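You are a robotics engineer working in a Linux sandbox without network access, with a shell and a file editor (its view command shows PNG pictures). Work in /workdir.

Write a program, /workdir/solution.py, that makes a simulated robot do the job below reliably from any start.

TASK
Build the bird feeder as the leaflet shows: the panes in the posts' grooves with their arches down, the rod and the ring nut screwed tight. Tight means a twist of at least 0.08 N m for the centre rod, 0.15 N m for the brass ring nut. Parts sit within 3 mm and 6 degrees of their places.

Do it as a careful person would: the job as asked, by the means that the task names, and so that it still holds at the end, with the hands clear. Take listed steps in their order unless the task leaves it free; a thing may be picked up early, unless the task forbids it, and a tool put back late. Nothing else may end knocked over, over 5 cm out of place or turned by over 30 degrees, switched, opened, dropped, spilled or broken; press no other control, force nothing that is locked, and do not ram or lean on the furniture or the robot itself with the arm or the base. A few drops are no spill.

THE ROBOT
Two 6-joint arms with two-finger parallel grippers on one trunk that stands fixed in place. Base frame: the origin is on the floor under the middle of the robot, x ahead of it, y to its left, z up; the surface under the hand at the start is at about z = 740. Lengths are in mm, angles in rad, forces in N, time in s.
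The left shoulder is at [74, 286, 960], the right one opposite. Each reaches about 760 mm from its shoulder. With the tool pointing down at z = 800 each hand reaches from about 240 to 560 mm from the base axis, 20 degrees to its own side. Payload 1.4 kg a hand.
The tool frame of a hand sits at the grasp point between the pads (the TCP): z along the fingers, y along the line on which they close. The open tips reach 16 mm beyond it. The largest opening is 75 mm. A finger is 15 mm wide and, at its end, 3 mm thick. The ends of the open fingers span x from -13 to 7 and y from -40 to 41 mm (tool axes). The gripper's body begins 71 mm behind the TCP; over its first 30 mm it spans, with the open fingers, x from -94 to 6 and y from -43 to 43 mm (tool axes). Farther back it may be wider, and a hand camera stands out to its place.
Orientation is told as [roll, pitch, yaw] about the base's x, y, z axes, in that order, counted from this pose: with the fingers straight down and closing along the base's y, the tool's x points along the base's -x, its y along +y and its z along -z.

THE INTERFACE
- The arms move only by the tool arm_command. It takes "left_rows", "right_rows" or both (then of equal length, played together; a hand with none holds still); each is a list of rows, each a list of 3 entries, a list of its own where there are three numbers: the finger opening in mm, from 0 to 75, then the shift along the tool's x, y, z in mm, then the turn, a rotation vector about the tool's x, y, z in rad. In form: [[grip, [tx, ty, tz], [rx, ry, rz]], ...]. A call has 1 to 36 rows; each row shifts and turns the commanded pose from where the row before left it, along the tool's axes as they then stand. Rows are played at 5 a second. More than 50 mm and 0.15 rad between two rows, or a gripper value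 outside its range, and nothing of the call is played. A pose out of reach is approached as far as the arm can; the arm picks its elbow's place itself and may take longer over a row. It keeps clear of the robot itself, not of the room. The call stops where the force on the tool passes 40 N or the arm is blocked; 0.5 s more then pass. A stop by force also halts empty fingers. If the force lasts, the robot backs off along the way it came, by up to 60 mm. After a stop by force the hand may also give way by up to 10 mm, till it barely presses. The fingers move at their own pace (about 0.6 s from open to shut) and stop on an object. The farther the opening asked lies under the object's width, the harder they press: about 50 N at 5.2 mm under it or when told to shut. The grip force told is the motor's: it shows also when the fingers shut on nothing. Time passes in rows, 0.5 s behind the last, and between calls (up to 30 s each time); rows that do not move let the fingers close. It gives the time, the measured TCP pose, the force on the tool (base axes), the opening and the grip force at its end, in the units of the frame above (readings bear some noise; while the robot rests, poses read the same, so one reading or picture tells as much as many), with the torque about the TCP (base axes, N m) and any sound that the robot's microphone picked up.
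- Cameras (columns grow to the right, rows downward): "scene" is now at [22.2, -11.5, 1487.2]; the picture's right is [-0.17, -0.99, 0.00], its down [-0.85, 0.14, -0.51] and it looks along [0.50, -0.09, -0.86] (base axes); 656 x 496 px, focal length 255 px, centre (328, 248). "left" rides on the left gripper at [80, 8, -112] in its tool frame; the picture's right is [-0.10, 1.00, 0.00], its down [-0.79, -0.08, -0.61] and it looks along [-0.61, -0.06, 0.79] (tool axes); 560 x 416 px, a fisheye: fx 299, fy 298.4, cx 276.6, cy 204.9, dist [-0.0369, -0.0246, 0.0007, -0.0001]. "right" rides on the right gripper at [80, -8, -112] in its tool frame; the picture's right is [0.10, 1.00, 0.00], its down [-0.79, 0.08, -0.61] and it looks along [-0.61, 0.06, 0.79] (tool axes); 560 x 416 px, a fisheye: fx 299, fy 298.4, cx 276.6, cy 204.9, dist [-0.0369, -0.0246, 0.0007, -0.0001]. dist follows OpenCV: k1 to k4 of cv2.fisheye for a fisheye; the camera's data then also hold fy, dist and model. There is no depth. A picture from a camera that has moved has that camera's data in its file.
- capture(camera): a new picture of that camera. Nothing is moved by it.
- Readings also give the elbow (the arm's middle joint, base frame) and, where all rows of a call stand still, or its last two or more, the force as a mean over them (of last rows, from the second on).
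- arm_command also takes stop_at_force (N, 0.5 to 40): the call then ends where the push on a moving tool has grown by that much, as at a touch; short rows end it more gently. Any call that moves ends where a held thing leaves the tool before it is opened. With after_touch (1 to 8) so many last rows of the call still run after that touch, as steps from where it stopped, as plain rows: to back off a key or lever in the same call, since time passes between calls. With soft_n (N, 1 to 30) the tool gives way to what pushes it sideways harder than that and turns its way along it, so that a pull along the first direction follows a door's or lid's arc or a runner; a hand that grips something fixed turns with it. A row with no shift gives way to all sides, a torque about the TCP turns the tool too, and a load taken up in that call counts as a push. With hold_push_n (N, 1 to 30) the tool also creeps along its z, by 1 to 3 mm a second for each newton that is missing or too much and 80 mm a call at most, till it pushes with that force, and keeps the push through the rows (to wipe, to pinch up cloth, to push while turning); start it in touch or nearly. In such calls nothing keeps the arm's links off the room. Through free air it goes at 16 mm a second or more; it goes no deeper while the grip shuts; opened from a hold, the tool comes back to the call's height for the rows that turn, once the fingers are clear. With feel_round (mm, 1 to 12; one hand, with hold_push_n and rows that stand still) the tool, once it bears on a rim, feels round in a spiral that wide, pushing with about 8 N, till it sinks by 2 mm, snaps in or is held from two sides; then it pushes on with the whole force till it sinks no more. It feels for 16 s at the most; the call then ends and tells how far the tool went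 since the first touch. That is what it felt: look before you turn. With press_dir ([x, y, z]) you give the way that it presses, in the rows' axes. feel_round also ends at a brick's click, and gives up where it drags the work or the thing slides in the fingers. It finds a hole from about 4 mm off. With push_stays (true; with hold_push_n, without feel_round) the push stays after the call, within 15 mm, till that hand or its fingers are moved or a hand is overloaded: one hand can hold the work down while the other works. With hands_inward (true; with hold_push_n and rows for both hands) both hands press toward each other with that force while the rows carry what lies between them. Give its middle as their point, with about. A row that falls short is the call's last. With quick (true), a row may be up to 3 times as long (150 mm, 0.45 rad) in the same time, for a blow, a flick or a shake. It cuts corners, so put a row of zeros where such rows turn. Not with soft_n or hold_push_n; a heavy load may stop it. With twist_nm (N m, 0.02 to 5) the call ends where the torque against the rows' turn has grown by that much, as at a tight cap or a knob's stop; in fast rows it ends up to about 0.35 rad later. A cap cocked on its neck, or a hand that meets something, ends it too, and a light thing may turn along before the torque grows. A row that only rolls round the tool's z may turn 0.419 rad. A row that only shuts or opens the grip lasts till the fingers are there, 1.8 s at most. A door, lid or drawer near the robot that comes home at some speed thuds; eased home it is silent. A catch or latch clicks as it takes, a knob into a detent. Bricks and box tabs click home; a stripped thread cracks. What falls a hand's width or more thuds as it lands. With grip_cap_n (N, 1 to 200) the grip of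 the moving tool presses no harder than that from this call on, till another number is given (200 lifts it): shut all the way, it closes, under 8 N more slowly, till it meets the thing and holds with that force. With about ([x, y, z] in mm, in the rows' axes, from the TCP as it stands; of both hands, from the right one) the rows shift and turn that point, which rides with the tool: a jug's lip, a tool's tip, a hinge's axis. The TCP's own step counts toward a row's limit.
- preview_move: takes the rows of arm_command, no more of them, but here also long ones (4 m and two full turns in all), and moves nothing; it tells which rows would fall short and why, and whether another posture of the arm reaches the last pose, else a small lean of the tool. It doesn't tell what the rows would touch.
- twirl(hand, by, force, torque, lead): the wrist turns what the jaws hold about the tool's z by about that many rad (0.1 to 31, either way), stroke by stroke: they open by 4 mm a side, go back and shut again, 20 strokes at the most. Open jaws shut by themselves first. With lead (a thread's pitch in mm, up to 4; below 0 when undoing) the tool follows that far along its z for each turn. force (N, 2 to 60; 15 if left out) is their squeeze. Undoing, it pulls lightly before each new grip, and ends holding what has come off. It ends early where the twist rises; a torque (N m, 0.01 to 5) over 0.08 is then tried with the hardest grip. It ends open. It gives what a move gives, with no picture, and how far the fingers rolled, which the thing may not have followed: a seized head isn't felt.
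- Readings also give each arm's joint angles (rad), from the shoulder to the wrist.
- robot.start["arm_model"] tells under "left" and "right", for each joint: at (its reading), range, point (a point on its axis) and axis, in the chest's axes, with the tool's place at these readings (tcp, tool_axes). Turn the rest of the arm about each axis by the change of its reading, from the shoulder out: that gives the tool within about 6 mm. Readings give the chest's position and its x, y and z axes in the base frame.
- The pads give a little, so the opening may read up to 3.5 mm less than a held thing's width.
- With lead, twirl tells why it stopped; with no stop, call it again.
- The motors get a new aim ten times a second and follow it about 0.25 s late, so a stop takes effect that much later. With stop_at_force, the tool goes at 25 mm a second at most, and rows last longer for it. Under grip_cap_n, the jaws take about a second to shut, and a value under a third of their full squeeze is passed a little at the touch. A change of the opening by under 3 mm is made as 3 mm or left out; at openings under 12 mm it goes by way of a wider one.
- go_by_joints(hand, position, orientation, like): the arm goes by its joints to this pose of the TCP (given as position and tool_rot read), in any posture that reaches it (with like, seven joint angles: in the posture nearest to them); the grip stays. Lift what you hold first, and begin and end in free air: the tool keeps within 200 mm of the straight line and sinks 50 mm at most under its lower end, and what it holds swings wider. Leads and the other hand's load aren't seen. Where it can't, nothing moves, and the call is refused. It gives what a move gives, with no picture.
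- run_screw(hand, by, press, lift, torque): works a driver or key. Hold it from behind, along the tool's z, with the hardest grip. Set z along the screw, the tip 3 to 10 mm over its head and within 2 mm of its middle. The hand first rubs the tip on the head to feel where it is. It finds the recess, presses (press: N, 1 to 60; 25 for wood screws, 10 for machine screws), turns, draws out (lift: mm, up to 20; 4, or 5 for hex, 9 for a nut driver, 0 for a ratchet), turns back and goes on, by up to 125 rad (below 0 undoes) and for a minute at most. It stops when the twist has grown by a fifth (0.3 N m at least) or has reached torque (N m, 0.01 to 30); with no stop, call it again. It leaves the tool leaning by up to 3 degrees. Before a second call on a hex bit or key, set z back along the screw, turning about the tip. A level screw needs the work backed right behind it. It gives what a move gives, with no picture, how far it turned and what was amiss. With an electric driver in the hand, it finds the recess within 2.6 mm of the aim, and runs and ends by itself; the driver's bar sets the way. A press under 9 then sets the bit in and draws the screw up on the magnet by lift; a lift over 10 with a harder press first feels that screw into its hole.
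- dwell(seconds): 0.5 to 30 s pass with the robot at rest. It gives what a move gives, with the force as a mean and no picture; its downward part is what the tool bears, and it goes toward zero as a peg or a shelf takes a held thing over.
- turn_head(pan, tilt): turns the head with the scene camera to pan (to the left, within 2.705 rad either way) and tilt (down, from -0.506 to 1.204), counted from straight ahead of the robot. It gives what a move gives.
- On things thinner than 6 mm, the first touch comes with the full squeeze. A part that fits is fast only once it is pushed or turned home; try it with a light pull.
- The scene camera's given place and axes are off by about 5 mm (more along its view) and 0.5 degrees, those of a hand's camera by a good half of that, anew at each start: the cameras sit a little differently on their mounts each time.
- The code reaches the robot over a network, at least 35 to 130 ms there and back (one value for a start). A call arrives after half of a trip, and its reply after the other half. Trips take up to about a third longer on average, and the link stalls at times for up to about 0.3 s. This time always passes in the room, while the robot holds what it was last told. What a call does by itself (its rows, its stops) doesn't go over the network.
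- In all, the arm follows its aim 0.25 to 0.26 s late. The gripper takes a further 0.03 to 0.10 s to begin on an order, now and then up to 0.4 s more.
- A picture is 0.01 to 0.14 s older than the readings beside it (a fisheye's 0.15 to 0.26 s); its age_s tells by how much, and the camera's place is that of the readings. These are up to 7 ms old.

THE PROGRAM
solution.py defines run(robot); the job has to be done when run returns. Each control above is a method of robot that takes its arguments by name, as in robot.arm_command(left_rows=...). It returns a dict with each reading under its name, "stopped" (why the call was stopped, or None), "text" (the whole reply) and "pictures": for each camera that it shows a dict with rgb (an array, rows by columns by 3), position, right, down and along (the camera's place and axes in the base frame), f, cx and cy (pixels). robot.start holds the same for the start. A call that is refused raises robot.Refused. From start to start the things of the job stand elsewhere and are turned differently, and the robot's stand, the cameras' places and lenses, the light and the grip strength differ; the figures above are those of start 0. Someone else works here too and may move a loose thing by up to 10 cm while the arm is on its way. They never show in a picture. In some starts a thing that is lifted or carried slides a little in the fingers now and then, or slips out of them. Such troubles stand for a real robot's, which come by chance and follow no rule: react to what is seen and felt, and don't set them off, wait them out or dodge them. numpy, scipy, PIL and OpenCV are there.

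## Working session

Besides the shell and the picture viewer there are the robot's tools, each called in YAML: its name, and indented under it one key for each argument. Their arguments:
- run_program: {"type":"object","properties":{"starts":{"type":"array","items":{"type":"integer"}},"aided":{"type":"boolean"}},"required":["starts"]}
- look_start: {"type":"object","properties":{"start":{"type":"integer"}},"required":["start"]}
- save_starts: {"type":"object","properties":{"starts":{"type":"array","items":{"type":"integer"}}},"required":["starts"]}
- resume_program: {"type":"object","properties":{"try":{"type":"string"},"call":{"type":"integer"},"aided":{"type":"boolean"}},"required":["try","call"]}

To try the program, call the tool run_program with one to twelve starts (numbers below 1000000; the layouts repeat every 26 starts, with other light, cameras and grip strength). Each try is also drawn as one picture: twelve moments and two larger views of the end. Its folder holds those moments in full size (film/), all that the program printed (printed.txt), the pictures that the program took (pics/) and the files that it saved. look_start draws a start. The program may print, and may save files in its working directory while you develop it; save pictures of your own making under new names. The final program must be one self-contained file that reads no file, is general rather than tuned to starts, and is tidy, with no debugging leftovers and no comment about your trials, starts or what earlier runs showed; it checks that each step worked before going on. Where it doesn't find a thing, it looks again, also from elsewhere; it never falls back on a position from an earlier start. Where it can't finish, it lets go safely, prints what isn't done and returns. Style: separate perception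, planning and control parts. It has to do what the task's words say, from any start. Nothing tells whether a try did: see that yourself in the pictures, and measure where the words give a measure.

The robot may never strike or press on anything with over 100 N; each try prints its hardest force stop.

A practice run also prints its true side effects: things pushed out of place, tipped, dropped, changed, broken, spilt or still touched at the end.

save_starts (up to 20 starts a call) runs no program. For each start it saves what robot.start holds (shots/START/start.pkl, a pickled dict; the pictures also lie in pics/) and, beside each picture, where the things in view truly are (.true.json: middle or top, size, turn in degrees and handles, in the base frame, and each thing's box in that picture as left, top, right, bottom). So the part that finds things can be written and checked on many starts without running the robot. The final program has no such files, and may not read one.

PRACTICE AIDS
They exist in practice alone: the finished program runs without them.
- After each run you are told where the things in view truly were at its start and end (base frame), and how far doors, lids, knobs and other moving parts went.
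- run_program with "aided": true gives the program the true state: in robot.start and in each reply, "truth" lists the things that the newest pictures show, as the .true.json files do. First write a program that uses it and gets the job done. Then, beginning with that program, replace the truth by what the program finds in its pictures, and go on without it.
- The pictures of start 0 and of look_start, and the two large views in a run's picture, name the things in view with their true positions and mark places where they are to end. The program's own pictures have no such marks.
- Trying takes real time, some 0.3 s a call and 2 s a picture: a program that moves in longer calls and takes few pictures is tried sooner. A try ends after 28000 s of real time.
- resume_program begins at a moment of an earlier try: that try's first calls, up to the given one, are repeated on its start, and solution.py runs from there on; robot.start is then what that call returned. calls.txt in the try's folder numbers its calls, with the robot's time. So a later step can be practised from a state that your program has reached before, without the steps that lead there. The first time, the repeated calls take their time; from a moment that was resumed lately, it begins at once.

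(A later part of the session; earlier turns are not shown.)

```bash
cd /workdir; cat src/e_arm.py src/f_world.py
```

```text
# ======================================================================================================================
# Perception: the arms, and the joint estimate of their errors and of the things' places
# ======================================================================================================================

class Arm:
    """An arm as a chain of nodes. Its readings follow the nominal chain, its true pose the calibrated one."""

    OFFSET, RISE, UPPER, FORE, WRIST, TOOL = 20.0, 41.0, 264.0, vec(-60, 0, 245), 74.0, vec(43.9, 0, 166.4)
    STIFFNESS = vec(80, 80, 80, 11, 10, 10)
    MOST_BEND = 2.7

    def __init__(self, name, start):
        model = start["arm_model"][name]
        self.name, self.side = name, 1 if name == "left" else -1
        self.real = [i for i, (low, high) in enumerate(model["range"]) if high > low]
        self.low, self.high = np.array(model["range"])[self.real].T
        self.high[2] = self.MOST_BEND
        self.foot = np.add(model["point"][0], start["chest position"])
        self.axes = np.array([-self.side * Z, Y, Y, Y, -self.side * X, Y])
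        flange = turn(X * self.side * PI / 2) @ pose(self.TOOL)
        self.nominal = [pose(self.foot), shift(self.OFFSET, 0, self.RISE), pose(Z * self.UPPER), pose(self.FORE),
                        pose(Z * self.WRIST), pose(), flange]
        limbs = {1: limb_shape(((0, 0, 0), (0, 0, self.UPPER + 20), 42)),
                 2: limb_shape(((-55, 0, -10), self.FORE, 36)),
                 3: limb_shape(((0, -36, 0), (0, 36, 0), 32), ((-92, 0, self.WRIST), (-30, 0, self.WRIST), 30),
                               ((-30, 0, 0), (-55, 0, 50), 26))}
        self.links, self.joints, parent = [], [], None
        for i in range(6):
            self.links.append(Node(self.nominal[i], parent))
            parent = Node(pose(), self.links[-1], limbs.get(i), "arm")
            self.joints.append(parent)
        self.tool = Node(flange, parent, gripper_shape(), "gripper")
        self.fingers = [Node(pose(), self.tool, finger_shape(side), "finger") for side in (1, -1)]
        self.case = Node(pose(), self.tool, camera_shape(self.side), "camera")
        self.body = [self.joints[i] for i in limbs] + [self.tool, self.case] + self.fingers
        self.q, self.gap, self.held, self.pinch = np.zeros(6), 0.0, None, 0.0
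        self.read(start)
        self.camera = Node(inv(self.reading) @ camera_pose(start["pictures"][name]), self.tool)

    def read(self, reply):
        """Takes in the readings; the joint angles come in coarse steps, and the tool's pose refines them."""
        q = np.array(reply[self.name + "_joint angles"])[self.real]
        t, jacobian = self.forward(q, nominal=True), self.jacobian(q)
        told = Rotation.from_euler("xyz", reply[self.name + "_tool_rot"]).as_matrix() @ TOOL_DOWN
        misfit = np.r_[reply[self.name + "_position"] - t[:3, 3], rotvec(told @ t[:3, :3].T)]
        weighted = jacobian.T * vec(1e-4, 1e-4, 1e-4, 1, 1, 1)
        self.q = q + np.linalg.solve(weighted @ jacobian + np.eye(6), weighted @ misfit)
        self.gap = float(reply[self.name + "_finger_gap"])
        self.reading = self.forward(self.q, nominal=True)
        for joint, axis, angle in zip(self.joints, self.axes, self.q):
            joint.t = turn(axis * angle)
        for finger, side in zip(self.fingers, (1, -1)):
            finger.t = shift(0, side * self.gap / 2, 0)

    def frames(self, q, nominal=False):
        """The six joints' frames and the tool's, for any array of postures."""
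        q = np.asarray(q, float)
        links = self.nominal if nominal else [node.t for node in self.links + [self.tool]]
        frames, t = [], np.eye(4)
        for i, axis in enumerate(self.axes):
            k = np.zeros((4, 4))
            k[:3, :3] = cross(axis, np.eye(3)).T
            angle = q[..., i, None, None]
            t = t @ links[i] @ (np.eye(4) + np.sin(angle) * k + (1 - np.cos(angle)) * (k @ k))
            frames.append(t)
        return frames + [t @ links[6]]

    def forward(self, q, nominal=False):
        return self.frames(q, nominal)[6]

    def jacobian(self, q):
        """How the TCP shifts and the tool turns, in the base's axes, for each joint."""
        frames = self.frames(q)
        axes = np.array([t[:3, :3] @ axis for t, axis in zip(frames, self.axes)])
        return np.vstack([cross(axes, frames[6][:3, 3] - np.array(frames)[:6, :3, 3]).T, axes.T])

    def _solve(self, t):
        """The nominal chain's postures for an array of tool poses; out of reach, the elbow is straight."""
        wrist = t[..., :3, 3] - t[..., :3, :3] @ self.TOOL - self.foot
        yaw = np.arctan2(wrist[..., 1], wrist[..., 0])
        c, s = np.cos(yaw)[..., None], np.sin(yaw)[..., None]
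        ahead, aside, up = c * t[..., 0, :3] + s * t[..., 1, :3], c * t[..., 1, :3] - s * t[..., 0, :3], t[..., 2, :3]
        swing = np.arccos(np.clip(-self.side * aside[..., 2], -1, 1))
        pitch = (np.arctan2(ahead[..., 2], up[..., 2]) + PI / 2) % (2 * PI) - PI / 2
        c, s = np.cos(pitch), np.sin(pitch)
        roll = np.arctan2(-(ahead[..., 0] * s + up[..., 0] * c) * np.cos(swing)
                          - self.side * aside[..., 0] * np.sin(swing), ahead[..., 0] * c - up[..., 0] * s)
        u = np.hypot(wrist[..., 0], wrist[..., 1]) - self.OFFSET - self.WRIST * s
        v = wrist[..., 2] - self.RISE - self.WRIST * c
        fore = norm(self.FORE)
        bend = np.arccos(np.clip((u * u + v * v - self.UPPER ** 2 - fore ** 2) / (2 * self.UPPER * fore), -1, 1))
        shoulder = np.arctan2(u, v) - np.arctan2(fore * np.sin(bend), self.UPPER + fore * np.cos(bend))
        elbow = bend + math.atan2(-self.FORE[0], self.FORE[2])
        return np.stack([-self.side * yaw, shoulder, elbow, pitch - shoulder - elbow, swing, roll], -1)

    def inverse(self, t, rounds=4):
        """The postures that truly bring the tool to an array of poses, and how far each keeps from the limits."""
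        t = np.asarray(t, float)
        aim = t
        for _ in range(rounds):
            q = self._solve(aim)
            error = inv_all(self.forward(q)) @ t
            aim = self.forward(q, nominal=True) @ error
        q = self._solve(aim)
        return q, self.room(q)

    def room(self, q):
        """How far postures keep from the joints' limits and from a straight elbow."""
        straight = math.atan2(-self.FORE[0], self.FORE[2]) + 0.15
        return np.minimum(np.minimum(q - self.low, self.high - q).min(-1), (q[..., 2] - straight) / 2)


class Estimate:
    """The covariance of the errors of all uncertain nodes: links, camera mounts and things."""

    def __init__(self):
        self.slots, self.covariance = {}, np.zeros((0, 0))

    def doubt(self, node, spread, afresh=False, axes=None):
        """Adds uncertainty to a node: a spread along and round its own axes, or those of a pose in its frame."""
        if node not in self.slots:
            self.slots[node] = slice(len(self.covariance), len(self.covariance) + 6)
            self.covariance = np.pad(self.covariance, (0, 6))
        slot = self.slots[node]
        if afresh:
            self.covariance[slot] = self.covariance[:, slot] = 0
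        root = (np.eye(6) if axes is None else adjoint(axes)) * spread
        self.covariance[slot, slot] += root @ root.T

    def fade(self, node, mean, keep, spread):
        """Lets a node's error, which is drawn anew from place to place, relax toward its mean."""
        slot = self.slots[node]
        node.t = between(mean, node.t, keep)
        self.covariance[slot] *= keep
        self.covariance[:, slot] *= keep
        self.doubt(node, np.multiply(spread, math.sqrt(1 - keep ** 2)))

    def _columns(self, node, reference):
        """How the errors move a node, in its own axes, as seen from a reference (None for the room)."""
        back, columns = inv(node.world()), np.zeros((6, len(self.covariance)))
        for sign, link in ((1, node), (-1, reference)):
            while link is not None:
                if link in self.slots:
                    columns[:, self.slots[link]] += sign * adjoint(back @ link.world())
                link = link.parent
        return columns

    def spread(self, node, reference=None):
        columns = self._columns(node, reference)
        return columns @ self.covariance @ columns.T

    def learn(self, node, reference, before, change, after):
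        """Takes in that a node's pose, seen from a reference, went from a covariance to another by some change."""
        goal = relative(node, reference) @ step(change)
        columns = self._columns(node, reference)
        gain = self.covariance @ columns.T @ np.linalg.inv(before)
        errors = gain @ change
        goal = goal @ step(columns @ errors - change)
        for _ in range(2):
            for each, slot in self.slots.items():
                each.t = each.t @ step(errors[slot])
            errors = gain @ offset(relative(node, reference), goal)
        self.covariance -= gain @ (before - after) @ gain.T
        self.covariance = (self.covariance + self.covariance.T) / 2

    def tell(self, node, reference, t, spread):
        """Takes in that a node has pose t in a reference's frame, with a spread along and round its own axes."""
        before = self.spread(node, reference) + 1e-9 * np.eye(6)
        gain = before @ np.linalg.inv(before + np.diag(np.square(spread)))
        self.learn(node, reference, before, gain @ offset(relative(node, reference), t), before - gain @ before)

    def rehang(self, node, parent):
        """Hangs a node on another parent, where it is now."""
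        slot, columns = self.slots[node], self._columns(node, parent)
        rows = columns @ self.covariance
        self.covariance[slot], self.covariance[:, slot] = rows, rows.T
        self.covariance[slot, slot] = rows @ columns.T
        node.t, node.parent = relative(node, parent), parent


class Thing(Node):
    """A part or a holder. It has to be lifted by depth to come free; seat is its place once it is built in."""

    def __init__(self, kind, t, parent=None, depth=0.0):
        super().__init__(t, parent, kind.shape, kind.name)
        self.kind, self.depth, self.seat = kind, depth, None

    def middle(self):
        return carry(self.world(), self.shape.middle)


class World:
    """The robot and the things as far as they are known, and how pictures improve on that."""

    SLACK = vec(0.15, 0.15, 0.15, 0.001, 0.001, 0.001)
    PLAY = vec(0.6, 0.6, 0.6, 0.0025, 0.0025, 0.0025)
    SLIP = vec(6, 0.5, 6, 0.08, 0.2, 0.08)
    NUDGE = vec(4, 4, 0.5, 0, 0, 0.03)
    ASTRAY = vec(10, 10, 10, 0.04, 0.04, 0.04)

    def __init__(self, start):
        self.estimate, self.things, self.zones, self.sides, self.refuted = Estimate(), [], [], None, []
        self.left, self.right = self.arms = [Arm(name, start) for name in ("left", "right")]
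        self.plate = Node(pose(), None, plate_shape(), "plate")
        self.head = Node(camera_pose(start["pictures"]["scene"]))
        self.head_camera = Node(pose(), self.head)
        self.estimate.doubt(self.head_camera, (5, 5, 8, 0.009, 0.009, 0.009))
        for arm in self.arms:
            self.doubt_links(arm)
            self.estimate.doubt(arm.tool, self.PLAY)
            self.estimate.doubt(arm.camera, (2.2, 2.2, 2.2, 0.004, 0.004, 0.004))
            view = self.view(arm.name, start["pictures"][arm.name])
            for finger in arm.fingers:
                self.measure(view, finger)

    def doubt_links(self, arm, share=1.0):
        for i, (link, axis) in enumerate(zip(arm.links, arm.axes)):
            turns = (0.003 if i else 0.013) + 0.03 * np.abs(axis)
            self.estimate.doubt(link, share * np.r_[(0.5, 0.5, 0.5) if i else (6, 4, 2), turns])

    def read(self, reply):
        for arm in self.arms:
            before = arm.q
            arm.read(reply)
            moved = np.abs(arm.q - before).max()
            if moved > 0.003:
                self.estimate.fade(arm.tool, arm.nominal[6], 0.85 * math.exp(-moved / 0.4), self.PLAY)
            if arm.held and arm.gap < 0.45 * arm.pinch:
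                self.lose(arm.held)

    def view(self, name, picture):
        if name == "scene":
            self.head.t = camera_pose(picture)
            return View(picture, self.head_camera)
        return View(picture, (self.left if name == "left" else self.right).camera)

    def other(self, arm):
        return self.left if arm is self.right else self.right

    def holder(self, thing):
        return next((arm for arm in self.arms if arm.held is thing), None)

    def of_kind(self, *kinds):
        return [thing for thing in self.things if thing.kind in kinds]

    @property
    def base(self):
        return self.of_kind(BASE)[0]

    def lay(self, thing, t, spread, twist):
        """Takes a thing to lie at pose t, give or take a level shift and a turn round the upright."""
        thing.t, thing.parent, thing.depth = t, None, 0.0
        level = pose(thing.shape.middle, t[:3, :3].T)
        self.estimate.doubt(thing, (spread, spread, 0.1, 0.001, 0.001, twist), True, level)
        if t[2, 2] < 0.9:
            self.estimate.doubt(thing, (0.3, 0.3, 0.3, 0.03, 0.01, 0.03), axes=pose(thing.shape.middle))

    def lose(self, thing):
        """Takes a thing to lie somewhere under where it was."""
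        for arm in self.arms:
            arm.held = None if arm.held is thing else arm.held
        rest = thing.kind.rests[0][0]
        x, y, _ = thing.middle() - carry(rest, thing.shape.middle)
        self.lay(thing, shift(x, y, TABLE) @ rest, 40.0, 1.0)

    def forget(self, thing):
        self.things.remove(thing)
        self.refuted.append((thing.kind, thing.middle()))

    def stand(self, thing, holder, t, depth, lean=0.02):
        """Takes a thing to stand in a holder, with some play."""
        thing.t, thing.parent, thing.depth = t, holder, depth
        self.estimate.doubt(thing, (0.7, 0.7, 0.4, lean, lean, 0.03), True)

    def grasped(self, hold, thing):
        """Takes in that a hand has shut on a thing: the pads have centred it and turned it square to them."""
        self.estimate.rehang(thing, hold.arm.tool)
        slip = offset(hold.grasp, inv(thing.t)) * (1, 0, 1, 0, 1, 0)
        thing.t = inv(hold.grasp @ step(slip))
        self.estimate.doubt(thing, (1.2, 0.6, 1.2, 0.02, 0.04, 0.03), True, inv(thing.t))
        hold.arm.held, hold.arm.pinch = thing, hold.arm.gap

    def free_seats(self, kind):
        return [seat for seat in SEATS[kind] if not any(thing.seat is seat for thing in self.things)]

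    def misfit(self, thing, seat):
        """How far the middle of a thing is from where it belongs in a seat, and how far it leans."""
        t = inv(seat) @ relative(thing, self.base)
        return carry(t, thing.shape.middle) - thing.shape.middle, angle_between(t[:3, 2], Z)

    def sits(self, thing, seat):
        way, lean = self.misfit(thing, seat)
        return norm(way) < 2.7 and lean < 0.09

    def unsure(self, node, reference=None):
        """How far a node may be from where it is thought to be."""
        return math.sqrt(np.linalg.eigvalsh(self.estimate.spread(node, reference)[:3, :3])[-1])

    def solids(self):
        return self.things + [self.plate] + self.left.body + self.right.body

    def blinds(self):
        """All that may hide a thing from a camera."""
        return [node for node in self.solids() if node.name != "camera"]

    def try_fit(self, view, thing, extra=0.0, start=None):
        """Fits a thing in a view, within what is known of it and an extra covariance: gives a Sighting.

        With start, a pose at which it already lies on its edges, there is no wide search.
        """
        others = self.blinds()
        before = self.estimate.spread(thing, view.node) + np.diag(self.SLACK ** 2) + extra
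        belief = Belief(thing, before)
        reach, twist = pixel_doubt(view, thing, before)
        if start is not None:
            thing.t, reach = start, 0
        elif reach > 4:
            turns = np.linspace(-twist, twist, 2 * int(twist / 0.03) + 1) if twist > 0.03 else (0.0,)
            slide_into_place(view, thing, belief, others, min(round(reach), 36), turns)
        trace = fit(view, thing, belief, others, (7, 5, 3, 2) if reach > 8 else (4, 3, 2))
        share, change = trace.share(), offset(belief.mean, thing.t)
        thing.t = belief.mean
        return Sighting(len(trace.points), share, change @ belief.weight @ change, reach,
                        (thing, view.node, before, change, belief.covariance))

    def measure(self, view, thing, least=0.5, wider=None, axes=None, start=None):
        """Improves the estimate by a thing's edges in a view; tells whether the thing was seen.

        With wider, a spread along and round its axes or those of a pose in its frame, it may have moved unnoticed.
        """
        seen = self.try_fit(view, thing, start=start)
        if wider is not None and seen.count > 20 and (seen.share < 0.7 or seen.surprise > 20):
            root = (np.eye(6) if axes is None else adjoint(axes)) * wider
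            moved = self.try_fit(view, thing, root @ root.T)
            if moved.share > max(least, seen.share + (-0.05 if seen.surprise > 20 else 0.15)) and moved.surprise < 30:
                self.estimate.doubt(thing, wider, axes=axes)
                seen = moved
        if seen.share < least or seen.surprise > 40:
            return False
        self.estimate.learn(*seen.result)
        return True

    def measure_held(self, view, thing):
        return self.measure(view, thing, 0.4, self.SLIP, inv(thing.t))

    def take_bearings(self, view, arm):
        """Corrects an arm's errors by the firm things that its camera shows; gives those."""
        marks = self.of_kind(BASE)
        if marks and not self.measure(view, marks[0], wider=self.NUDGE):
            seen = self.try_fit(view, marks[0], np.diag(self.ASTRAY ** 2))
            if seen.count > 150 and seen.share > 0.75:
                self.doubt_links(arm, 0.5)
                self.estimate.doubt(marks[0], self.NUDGE)
            if seen.count <= 150 or seen.share <= 0.75 or not self.measure(view, marks[0]):
                marks = []
        marks += [thing for thing in self.of_kind(FRAME, ROOF) if thing.seat is not None and self.measure(view, thing, 0.6)]
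        for holder in sorted(self.of_kind(PERCH_BLOCK, *STOCK), key=lambda thing: -len(thing.shape.edges)):
            seen = self.try_fit(view, holder)
            plain = seen.share > 0.6 if seen.reach < 8 else seen.share > 0.8 and (seen.count > 90 or marks)
            if plain and seen.surprise < 25:
                self.estimate.learn(*seen.result)
                marks.append(holder)
        return marks


Sighting = collections.namedtuple("Sighting", "count share surprise reach result")


def pixel_doubt(view, thing, covariance):
    """How far, in pixels, a thing may show from where it is expected, and how far turned."""
    t, middle = thing.world(), thing.shape.middle
    sight = carry(inv(t), view.eye()) - middle
    moves = adjoint(pose(-middle))
    covariance = moves @ covariance @ moves.T
    across = np.eye(3) - np.outer(unit(sight), unit(sight))
    slide = math.sqrt(np.linalg.eigvalsh(across @ covariance[:3, :3] @ across)[-1])
    twist = math.sqrt(unit(sight) @ covariance[3:, 3:] @ unit(sight))
    return 3 * slide * view.focal[0] / norm(sight), min(3 * twist, 0.3)
```

```bash
cd /workdir; cat src/g_find.py src/i_route.py
```

```text
# ======================================================================================================================
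# Perception: finding things by colour and silhouette
# ======================================================================================================================

# For each colour: the range of hue (degrees), of saturation, and of brightness against the table's.
COLOURS = {"red": (-47, -10, 0.27, 9, -9, 9), "copper": (-52, -20, 0.35, 9, -9, 9), "wood": (-71, -47, 0.22, 9, -9, 9),
           "yellow": (-100, -70, 0.5, 9, -9, 9), "brass": (-105, -66, 0.25, 9, -9, 9),
           "green": (-178, -120, 0.17, 9, -9, 0.1), "glass": (-195, -110, 0.12, 9, 0.08, 9),
           "blue": (-240, -205, 0.36, 9, -9, 0), "table": (-245, -195, 0.13, 0.33, -0.8, 0.3),
           "steel": (-270, 90, 0, 0.11, -0.6, 9), "paper": (-270, 90, 0, 0.14, 0.15, 9)}


class Ground:
    """A view laid out on the table's plane, in square cells: which of them are in sight, and their colours."""

    def __init__(self, view, low, high, cell, robot):
        self.low, self.cell, self.eye = np.asarray(low, float), cell, view.eye()
        x, y = np.meshgrid(np.arange(low[0], high[0], cell), np.arange(low[1], high[1], cell))
        self.points = np.stack([x, y, np.full_like(x, TABLE)], -1)
        pixels = view.project(self.points)
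        self.seen = view.inside(pixels, 2)
        coarse = self.points[::3, ::3]
        hidden = np.zeros(coarse.shape[:2], np.uint8)
        for node in robot:
            back = inv(node.world())
            swell = 15.0 if node.name == "arm" else 0.5 + 0.012 * norm(carry(back, self.eye))
            eye, points = carry(back, self.eye), carry(back, coarse.reshape(-1, 3))
            if in_front(node.shape, eye, points):
                hidden |= node.shape.hides(eye, points, swell).reshape(hidden.shape)
        hidden = cv2.dilate(np.kron(hidden, np.ones((3, 3), np.uint8)), np.ones((3, 3), np.uint8))
        self.seen &= hidden[:x.shape[0], :x.shape[1]] == 0
        r, g, b = np.moveaxis(np.log(view.sample(pixels) + 8), -1, 0)
        tones, usual = np.stack([r - g, b - g, g], -1), vec(-0.17, 0.13, 5.0)
        table = self.seen & (np.abs(tones - usual) < (0.13, 0.11, 0.4)).all(-1)
        if table.sum() > 0.1 * self.seen.sum() + 50:
            tones += usual - np.median(tones[table], 0)
        self.hue = (np.degrees(np.arctan2(tones[..., 1], tones[..., 0])) + 270) % 360 - 270
        self.saturation, self.light = np.hypot(tones[..., 0], tones[..., 1]), tones[..., 2] - usual[2]

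    def mask(self, colour):
        mask = self.seen.copy()
        for values, (low, high) in zip((self.hue, self.saturation, self.light), np.reshape(COLOURS[colour], (3, 2))):
            mask &= (values >= low) & (values <= high)
        return mask.astype(np.uint8)

    def _outlines(self, shape, t):
        """The convex outlines, in cells, that a shape's solids cover."""
        outlines = []
        for _, corners, _ in shape.solids:
            sight = carry(t, corners) - self.eye
            cast = self.eye[:2] + sight[:, :2] * (TABLE - self.eye[2]) / np.minimum(sight[:, 2:], -20)
            outlines.append(cv2.convexHull(((cast - self.low) / self.cell).astype(np.float32))[:, 0])
        return outlines

    @staticmethod
    def _paint(outlines, origin, size):
        image = np.zeros(size[::-1], np.uint8)
        for outline in outlines:
            cv2.fillConvexPoly(image, np.rint(8 * (outline - origin)).astype(np.int32), 1, cv2.LINE_8, 3)
        return image

    def cover(self, node, margin=3.0):
        """Takes the cells out of sight that a known thing covers; on wood, what has a vivid colour still shows."""
        covered = self._paint(self._outlines(node.shape, node.world()), 0, self.seen.shape[::-1])
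        covered = cv2.dilate(covered, disc(margin / self.cell)) > 0
        if node.shape.colour == "wood":
            covered &= (self.mask("green") | self.mask("blue")) == 0
        self.seen &= ~covered

    def match(self, mask, shape, t, reach):
        """The best overlap of a shape's silhouette with a mask, within reach of pose t: (score, pose)."""
        outlines = self._outlines(shape, t)
        ring = max(2, round(5 / self.cell))
        origin = np.floor(np.vstack(outlines).min(0)).astype(int) - ring
        size = np.ceil(np.vstack(outlines).max(0)).astype(int) + ring + 1 - origin
        if size.max() > 400:
            return 0.0, t
        inner = self._paint(outlines, origin, tuple(size))
        border = cv2.dilate(inner, disc(ring)) - inner
        reach = np.ceil(np.divide(reach, self.cell)).astype(int) * np.ones(2, int)
        move = np.c_[np.eye(2), reach - origin]
        colour, seen = (cv2.warpAffine(image, move, tuple(size + 2 * reach), flags=cv2.INTER_NEAREST)
                        for image in (mask, self.seen.view(np.uint8)))
        hit, spill, shown = (cv2.matchTemplate(image, kernel, cv2.TM_CCORR)
                             for image, kernel in ((colour, inner), (colour, border), (seen, inner)))
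        score = hit / (0.6 * shown + 0.4 * inner.sum() + spill)
        row, column = np.unravel_index(score.argmax(), score.shape)
        return float(score.max()), shift(*(vec(column, row) - reach) * self.cell, 0) @ t

    def locate(self, shape, rests):
        """The poses at which a shape best explains the patches of its colour: [(score, pose)], the best first.

        Each rest is a pose of the shape over the table's origin, and the turn after which it looks the same.
        """
        mask = self.mask(shape.colour)
        count, labels, boxes, _ = cv2.connectedComponentsWithStats(cv2.dilate(mask, disc(6 / self.cell)))
        least = 0.15 * ConvexHull(carry(rests[0][0], shape.solids[0][1])[:, :2]).volume / self.cell ** 2
        found = []
        for label in np.flatnonzero(np.bincount(labels[mask > 0], minlength=count) > max(least, 6)):
            middle = np.r_[self.low + (boxes[label, :2] + boxes[label, 2:4] / 2) * self.cell, TABLE]
            reach = boxes[label, 2:4] * self.cell / 2
            for rest, period in rests:
                height = carry(rest, shape.middle)[2]
                spot = middle + (self.eye - middle) * height / (self.eye[2] - TABLE) - carry(rest, shape.middle)
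                pivot = spot + carry(rest, shape.middle)
                yaws = np.arange(0, period, 0.2) if period else [0]
                score, t = max((self.match(mask, shape, spun(pose(spot) @ rest, pivot, yaw), reach) for yaw in yaws),
                               key=first)
                for yaws in ((-0.07, 0, 0.07), (-0.025, 0, 0.025)):
                    score, t = max((self.match(mask, shape, spun(t, carry(t, shape.middle), yaw), 12)
                                    for yaw in (yaws if period else [0])), key=first)
                found.append((score * (1 if rest is rests[0][0] else 0.85), t))
        return sorted(found, key=first, reverse=True)

    def table_sides(self):
        """Between which values of y the table lies."""
        band = (self.points[0, :, 0] > 200) & (self.points[0, :, 0] < 650)
        share = self.mask("table")[:, band].sum(1) / (self.seen[:, band].sum(1) + 10)
        on = np.flatnonzero(cv2.blur(share[:, None], (1, 5))[:, 0] > 0.3)
        return self.points[on[[0, -1]], 0, 1] if len(on) else self.points[[0, -1], 0, 1]

    def leaflet(self, sides):
        """The ends of the lower edge of the sheet that stands on the table, if there is one."""
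        x, y = self.points[..., 0], self.points[..., 1]
        paper = self.mask("paper") & (x > 450) & (x < 900) & (y > sides[0] + 20) & (y < sides[1] - 20)
        paper = cv2.morphologyEx(paper, cv2.MORPH_CLOSE, disc(10 / self.cell))
        paper = cv2.morphologyEx(paper, cv2.MORPH_OPEN, disc(10 / self.cell))
        _, labels, boxes, _ = cv2.connectedComponentsWithStats(paper)
        if len(boxes) < 2 or boxes[1:, 4].max() * self.cell ** 2 < 8000:
            return None
        sheet = self.points[labels == 1 + boxes[1:, 4].argmax()]
        foot = sheet[sheet[:, 0] < sheet[:, 0].min() + 60]
        return foot[:, 0].min(), foot[:, 1].min(), foot[:, 1].max()


def disc(radius):
    return cv2.getStructuringElement(cv2.MORPH_ELLIPSE, (2 * round(radius) + 1,) * 2)


def first(pair):
    return pair[0]


def mark_bounds(world, ground):
    """Notes the table's sides, and as zones to keep out of: the neighbouring tables and the leaflet."""
    world.sides = ground.table_sides()
    boxes = [((300, world.sides[0] - 30, TABLE), (1200, -1500, 950)), ((300, world.sides[1] + 30, TABLE), (1200, 1500, 950))]
    leaflet = ground.leaflet(world.sides)
    if leaflet:
        boxes.append(((leaflet[0] - 5, leaflet[1] - 10, TABLE), (leaflet[0] + 200, leaflet[2] + 10, 1060)))
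    world.zones = [Node(pose(), None, zone_shape(*box), "zone") for box in boxes]


def unexplained(world, view, middle, reach, cell, sought=None):
    """The part of the table round a point that a view shows, without what is known to be there."""
    low, high = np.maximum(middle[:2] - reach, (150, -900)), np.minimum(middle[:2] + reach, (900, 1000))
    ground = Ground(view, low, high, cell, [node for node in world.blinds() if node not in world.things])
    if world.sides is None:
        mark_bounds(world, ground)
    x, y = ground.points[..., 0], ground.points[..., 1]
    ground.seen &= (y > world.sides[0] - 40) & (y < world.sides[1] - 8)
    for zone in world.zones[2:]:
        ground.seen &= (x < zone.shape.low[0] + 5) | (y < zone.shape.low[1])
    for thing in world.things:
        if sought is None or not thing.hangs_on(sought):
            ground.cover(thing, 6)
    return ground


def candidates(world, ground, kind):
    """Where a thing of some kind may be, by its silhouette: [(score, pose, holder or None)], the best first."""
    if kind in (POST_RACK, PANE_RACK):
        part, _, places = STOCK[kind]
        found = [(score, t, None) for score, t in ground.locate(joined_shape(part.shape, places), [(pose(), PI)])]
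    else:
        found = [(score, t, None) for score, t in ground.locate(kind.shape, kind.rests)]
    if kind is PERCH:
        for block, slot in itertools.product(world.of_kind(PERCH_BLOCK), PERCH_SLOTS):
            found.append((ground.match(ground.mask("green"), kind.shape, block.world() @ slot, 8)[0] + 0.1, slot, block))

    def refutals(t, holder):
        middle = carry(Node(t, holder).world(), kind.shape.middle)
        return sum(other is kind and norm(middle - where) < 25 for other, where in world.refuted)

    found = [(score - 0.25 * refutals(t, holder), t, holder) for score, t, holder in found]
    return sorted((each for each in found if each[0] > 0.3), key=first, reverse=True)


def niches(world, thing):
    """The free places near a thing, in holders or on the base, that are made for its kind: [(pose, holder)]."""
    places = [(seat, world.base) for seat in SEATS.get(thing.kind, ()) if world.of_kind(BASE)]
    places += [(t, holder) for holder in world.of_kind(*STOCK) if STOCK[holder.kind][0] is thing.kind
               for t in STOCK[holder.kind][2]]
    taken = [other.world()[:3, 3] for other in world.of_kind(thing.kind) if other is not thing]
    return [(t, holder) for t, holder in places for at in [(holder.world() @ t)[:3, 3]]
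            if norm((at - thing.middle())[:2]) < 90 and all(norm(at - other) > 15 for other in taken)]


def put(world, thing, t, holder, spread):
    """Takes a thing to be at a candidate's place."""
    if holder:
        world.stand(thing, holder, t, STOCK[holder.kind][1] if holder.kind in STOCK else thing.kind.entry)
    else:
        world.lay(thing, t, spread, 0.01 + 4 / max(thing.shape.radius, 20))


WANTED = {POST_RACK: 1, PANE_RACK: 1, BASE: 1, PERCH_BLOCK: 1, FRAME: 1, ROD_BLOCK: 1, ROOF: 1, CONE: 1, PERCH: 4,
          CUP: 2, WASHER: 1, NUT: 1, ROD: 1, POST: 4, PANE: 4}


def missing(world):
    """The kinds of which too few are known; what comes in a holder counts only once that is known."""
    awaited = [STOCK[holder][0] for holder in STOCK if not world.of_kind(holder)]
    return [kind for kind, count in WANTED.items() if len(world.of_kind(kind)) < count and kind not in awaited]


def survey(world, view, middle, reach, cell):
    """Adds the missing things that a view shows round a point."""
    ground = unexplained(world, view, middle, reach, cell)
    for kind in missing(world):
        while kind in missing(world):
            found = candidates(world, ground, kind)
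            if not found:
                break
            _, t, holder = found[0]
            if kind in STOCK:
                t = flat(*t[:3, 3], wrap(yaw_of(t), 2 * PI / kind.folds))
            added = [Thing(kind, t)]
            put(world, added[0], t, holder, 4 * cell)
            if kind in STOCK:
                part, depth, places = STOCK[kind]
                for place in places:
                    added.append(Thing(part, place))
                    world.stand(added[-1], added[0], place, depth)
            world.things += added
            if kind.shape.radius > 70:
                world.measure(view, added[0])
            for thing in added:
                ground.cover(thing, 8)


def rediscover(world, view, thing):
    """Looks for a thing round where it was thought to be; tells whether it was found, and takes in where."""
    was, trials = thing.middle(), []
    ground = unexplained(world, view, was, 130 + thing.shape.radius, 1.5 + thing.shape.radius / 150, thing)
    others = [node for node in world.blinds() if not node.hangs_on(thing)]
    for score, t, holder in candidates(world, ground, thing.kind)[:4] + [(0.6, *niche) for niche in niches(world, thing)]:
        t = min(t @ thing.kind.spins, key=lambda each: norm(offset(thing.t, each)[3:]))
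        double = Node(t, holder, thing.shape)
        belief = Belief(double, np.diag(vec(4, 4, 4, 0.05, 0.05, 0.05) ** 2))
        share = fit(view, double, belief, others + [double], (7, 5, 3, 2)).share()
        if share > 0.45:
            trials.append((score + share - norm(carry(double.world(), thing.shape.middle) - was) / 500, t, double))
    if not trials:
        return False
    _, t, double = max(trials, key=first)
    if thing.parent is double.parent and world.try_fit(view, thing, start=double.t).surprise < 12:
        if world.measure(view, thing, 0.45, start=double.t):
            return True
    put(world, thing, t, double.parent, 20.0)
    return world.measure(view, thing, 0.45, start=double.t)


# ======================================================================================================================
# Planning: clearance, routes and places to look from
# ======================================================================================================================

class Trouble(Exception):
    """Something did not go as planned; the step has to be thought out anew."""


class Room:
    """The obstacles as they stand at one moment, over the table."""

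    FAR = 25.0

    def __init__(self, nodes):
        self.nodes = nodes
        self.backs = inv_all(np.array([node.world() for node in nodes]))
        self.lows = np.array([node.shape.low for node in nodes])[:, None]
        self.highs = np.array([node.shape.high for node in nodes])[:, None]

    def gaps(self, shape, poses):
        """How far a shape keeps from the obstacles at each of some poses, up to FAR."""
        middles = poses[:, :3, :3] @ shape.middle + poses[:, :3, 3]
        local = middles @ self.backs[:, :3, :3].transpose(0, 2, 1) + self.backs[:, None, :3, 3]
        near = np.linalg.norm(local - np.clip(local, self.lows, self.highs), axis=-1) < shape.radius + self.FAR
        least, beads = np.full(len(poses), self.FAR), shape.beads
        for m in np.flatnonzero(near.any(1)):
            rows = np.flatnonzero(near[m] & (least > -3))
            t = self.backs[m] @ poses[rows]
            points = beads[:, :3] @ t[:, :3, :3].transpose(0, 2, 1) + t[:, None, :3, 3]
            reach = self.FAR + beads[:, 3].max()
            row, bead = np.nonzero(((points > self.lows[m] - reach) & (points < self.highs[m] + reach)).all(-1))
            if len(row):
                np.minimum.at(least, rows[row], self.nodes[m].shape.distance(points[row, bead]) - beads[bead, 3])
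        return least

    def gaps_over_table(self, shape, poses):
        heights = (poses[:, 2, :3] @ shape.corners.T).min(1) + poses[:, 2, 3] - TABLE
        return np.minimum(heights - 1, self.gaps(shape, poses))

    def clearance(self, arm, postures, gap, load=None):
        """How far an arm keeps from everything in each posture; load is a held shape and its pose in the tool."""
        frames = arm.frames(postures)
        tool = frames[6]
        hand = hand_parts(arm, tool, gap) + ([(load[0], tool @ load[1])] if load else [])
        limbs = [(arm.joints[i].shape, frames[i]) for i in (1, 2, 3)]
        least = np.min([self.gaps_over_table(shape, poses) for shape, poses in hand + limbs], 0)
        upper_arm, back = Room([Node(pose(), None, arm.joints[1].shape)]), inv_all(frames[1])
        return np.min([least] + [upper_arm.gaps(shape, back @ poses) for shape, poses in hand], 0)


def hand_parts(arm, tools, gap):
    """The shapes of a hand and their poses, for an array of tool poses and one opening or one for each."""
    parts = [(arm.tool.shape, tools), (arm.case.shape, tools)]
    for finger, side in zip(arm.fingers, (1, -1)):
        poses = tools.copy()
        poses[:, :3, 3] += side * np.reshape(gap, (-1, 1)) / 2 * tools[:, :3, 1]
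        parts.append((finger.shape, poses))
    return parts


def room_for(world, arm, without=()):
    """What an arm has to keep clear of."""
    nodes = world.solids() + world.zones
    return Room([n for n in nodes if not n.hangs_on(arm.links[0]) and not any(n is other for other in without)])


def load_of(arm):
    return arm.held and (arm.held.shape, arm.held.t)


def travel(a, b):
    """A measure, in mm, of the way between postures."""
    return np.linalg.norm((a - b) * (380, 380, 380, 300, 300, 280), axis=-1)


def moved_by(t, shifts):
    """A pose, or an array of poses, shifted in the room's axes."""
    shifts = np.asarray(shifts, float)
    moved = np.array(np.broadcast_to(t, np.broadcast_shapes(t.shape[:-2], shifts.shape[:-1]) + (4, 4)))
    moved[..., :3, 3] += shifts
    return moved


def folded(arm, heading):
    """A posture with the hand drawn in, high up and pointing down."""
    return vec(-arm.side * heading, 0.0, 1.55, 1.35, PI / 2, 0.0)


def via_postures(arm, ends, rng):
    """Postures that may lead round obstacles between two others."""
    postures = []
    for q in ends:
        t = arm.forward(q)
        inward = unit((arm.foot - t[:3, 3]) * (1, 1, 0))
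        ways = [Z, Z + 0.8 * inward, -t[:3, 2], inward + 0.3 * Z]
        poses = moved_by(t, [way * length for way in ways for length in (35, 90, 170)])
        raised, room = arm.inverse(poses, 2)
        postures += list(raised[room > 0.02]) + [folded(arm, -arm.side * q[0])]
        postures += [q - vec(0, back, 0, 0, 0, 0) for back in (0.2, 0.45)]
    blend = ends[0] + rng.uniform(-0.1, 1.1, (24, 1)) * (ends[1] - ends[0])
    postures += list(blend + rng.normal((0, -0.35, 0, 0, 0, 0), (0.2, 0.2, 0.3, 0.3, 0.25, 0.4), (24, 6)))
    postures = np.array(postures)
    return postures[arm.room(postures) > 0.02]


def plan_route(room, arm, start, goal, gap, load):
    """A dense, clear path of postures from one to another, and the clearance along it."""
    ends = np.array([start, goal])
    at_ends = room.clearance(arm, ends, gap, load)

    def leg(a, b, margin):
        postures = np.linspace(a, b, int(travel(a, b) / 14) + 2)
        clear = room.clearance(arm, postures, gap, load)
        needed = np.minimum(margin, (at_ends - 1.5 + 0.008 * margin * travel(postures[:, None], ends)).min(1))
        return (postures, clear) if (clear >= needed).all() else None

    direct = leg(start, goal, 18)
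    if direct:
        return [direct]
    for seed, margin in enumerate((18, 10, 4, 2)):
        vias = via_postures(arm, ends, np.random.default_rng(seed))
        nodes = np.vstack([ends, vias[room.clearance(arm, vias, gap, load) > margin / 2]])
        costs, legs = travel(nodes[:, None], nodes) + 100, {}
        while len(legs) < 70:
            total, before = dijkstra(costs, indices=1, return_predecessors=True)
            if total[0] > 1e5:
                break
            chain = [0]
            while chain[-1] != 1:
                chain.append(before[chain[-1]])
            for a, b in zip(chain, chain[1:]):
                if (a, b) not in legs:
                    legs[a, b] = leg(nodes[a], nodes[b], margin)
                if legs[a, b] is None:
                    costs[a, b] = costs[b, a] = 1e6
                    break
            else:
                return [legs[pair] for pair in zip(chain, chain[1:])]
    raise Trouble("no clear way for the %s arm" % arm.name)


def paced(arm, postures, top):
    """The postures, a row apart, that run along a dense path from rest to rest, at up to top mm a row."""
    tools = arm.forward(postures, nominal=True)
    turns = np.linalg.norm(np.diff(tools[:, :3, :3], axis=0), axis=(1, 2)) / math.sqrt(2)
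    way = np.r_[0, np.cumsum(np.maximum(np.linalg.norm(np.diff(tools[:, :3, 3], axis=0), axis=1), 330 * turns) + 1e-6)]
    s = np.linspace(0, way[-1], 200)
    top = np.interp(s, way, np.broadcast_to(top, way.shape))
    speed = np.sqrt((top[None] ** 2 + 30 * np.abs(s[:, None] - s)).min(1))
    speed = np.minimum(speed, np.sqrt(30 * np.minimum(s, way[-1] - s) + 25))
    time = np.r_[0, np.cumsum(np.diff(s) * 2 / (speed[1:] + speed[:-1]))]
    at = np.interp(np.linspace(0, time[-1], math.ceil(time[-1]) + 1)[1:], time, s)
    return np.stack([np.interp(at, way, column) for column in postures.T], 1)


def straight(arm, a, b):
    """The dense path of postures that takes the tool straight from pose a to pose b."""
    way = offset(a, b)
    count = int(max(norm(way[:3]) / 8, norm(way[3:]) / 0.04)) + 2
    postures, room = arm.inverse([a @ step(way * share) for share in np.linspace(0, 1, count)])
    if room[1:].min() < -0.01:
        raise Trouble("out of the %s arm's reach" % arm.name)
    return postures


def first_clear(order, check, batch=24, most=400):
    """The first of some candidates, given by their indices, that passes a check made in batches; or None."""
    for begin in range(0, min(len(order), most), batch):
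        chosen = order[begin:begin + batch]
        passed = check(chosen)
        if passed.any():
            return chosen[passed.argmax()]
    return None


def plan_look(world, arm, point, distance, rng, wish=None, ignoring=(), also=()):
    """A posture from which the hand's camera sees a point, ignoring some things that may hide it.

    wish gives the cost of postures and lines of sight; also lists further nodes to keep clear of.
    """
    count = 1000
    heading = math.atan2(*(point - arm.foot)[1::-1])
    yaws, leans, rolls = rng.uniform((-1.7, -0.35, -0.7), (1.7, 1.0, 0.7), (count, 3)).T
    turns = Rotation.from_euler("ZYX", np.c_[heading + yaws, -leans, rolls]).as_matrix() @ TOOL_DOWN
    sight = turns @ arm.camera.t[:3, :3] @ unit(vec(0, -0.3, 1))
    distances = distance * (1 + rng.uniform(0, 1, (count, 1)) ** 2)
    eyes = point - sight * distances
    tools = np.tile(pose(), (count, 1, 1))
    tools[:, :3, :3], tools[:, :3, 3] = turns, eyes - turns @ arm.camera.t[:3, 3]
    postures, room = arm.inverse(tools, 2)
    cost = distances[:, 0] / distance + (wish(postures, sight) if wish else travel(postures, arm.q) / 800 + sight[:, 2])
    space = room_for(world, arm)
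    blinds = [node for node in space.nodes if node.name != "zone" and not any(node is other for other in ignoring)]
    space = Room(space.nodes + list(also))

    def check(chosen):
        clear = space.clearance(arm, postures[chosen], 75, load_of(arm)) > 20
        for node in blinds:
            back = inv(node.world())
            near = carry(back, point + (eyes[chosen] - point) * 0.1)
            if in_front(node.shape, carry(back, point), carry(back, eyes[chosen])):
                clear &= [not node.shape.hides(a, b[None])[0] for a, b in zip(near, carry(back, eyes[chosen]))]
        return clear

    order = np.flatnonzero(room > 0.08)
    best = first_clear(order[np.argsort(cost[order])], check)
    if best is None:
        raise Trouble("no place to look from for the %s arm" % arm.name)
    return postures[best]
```

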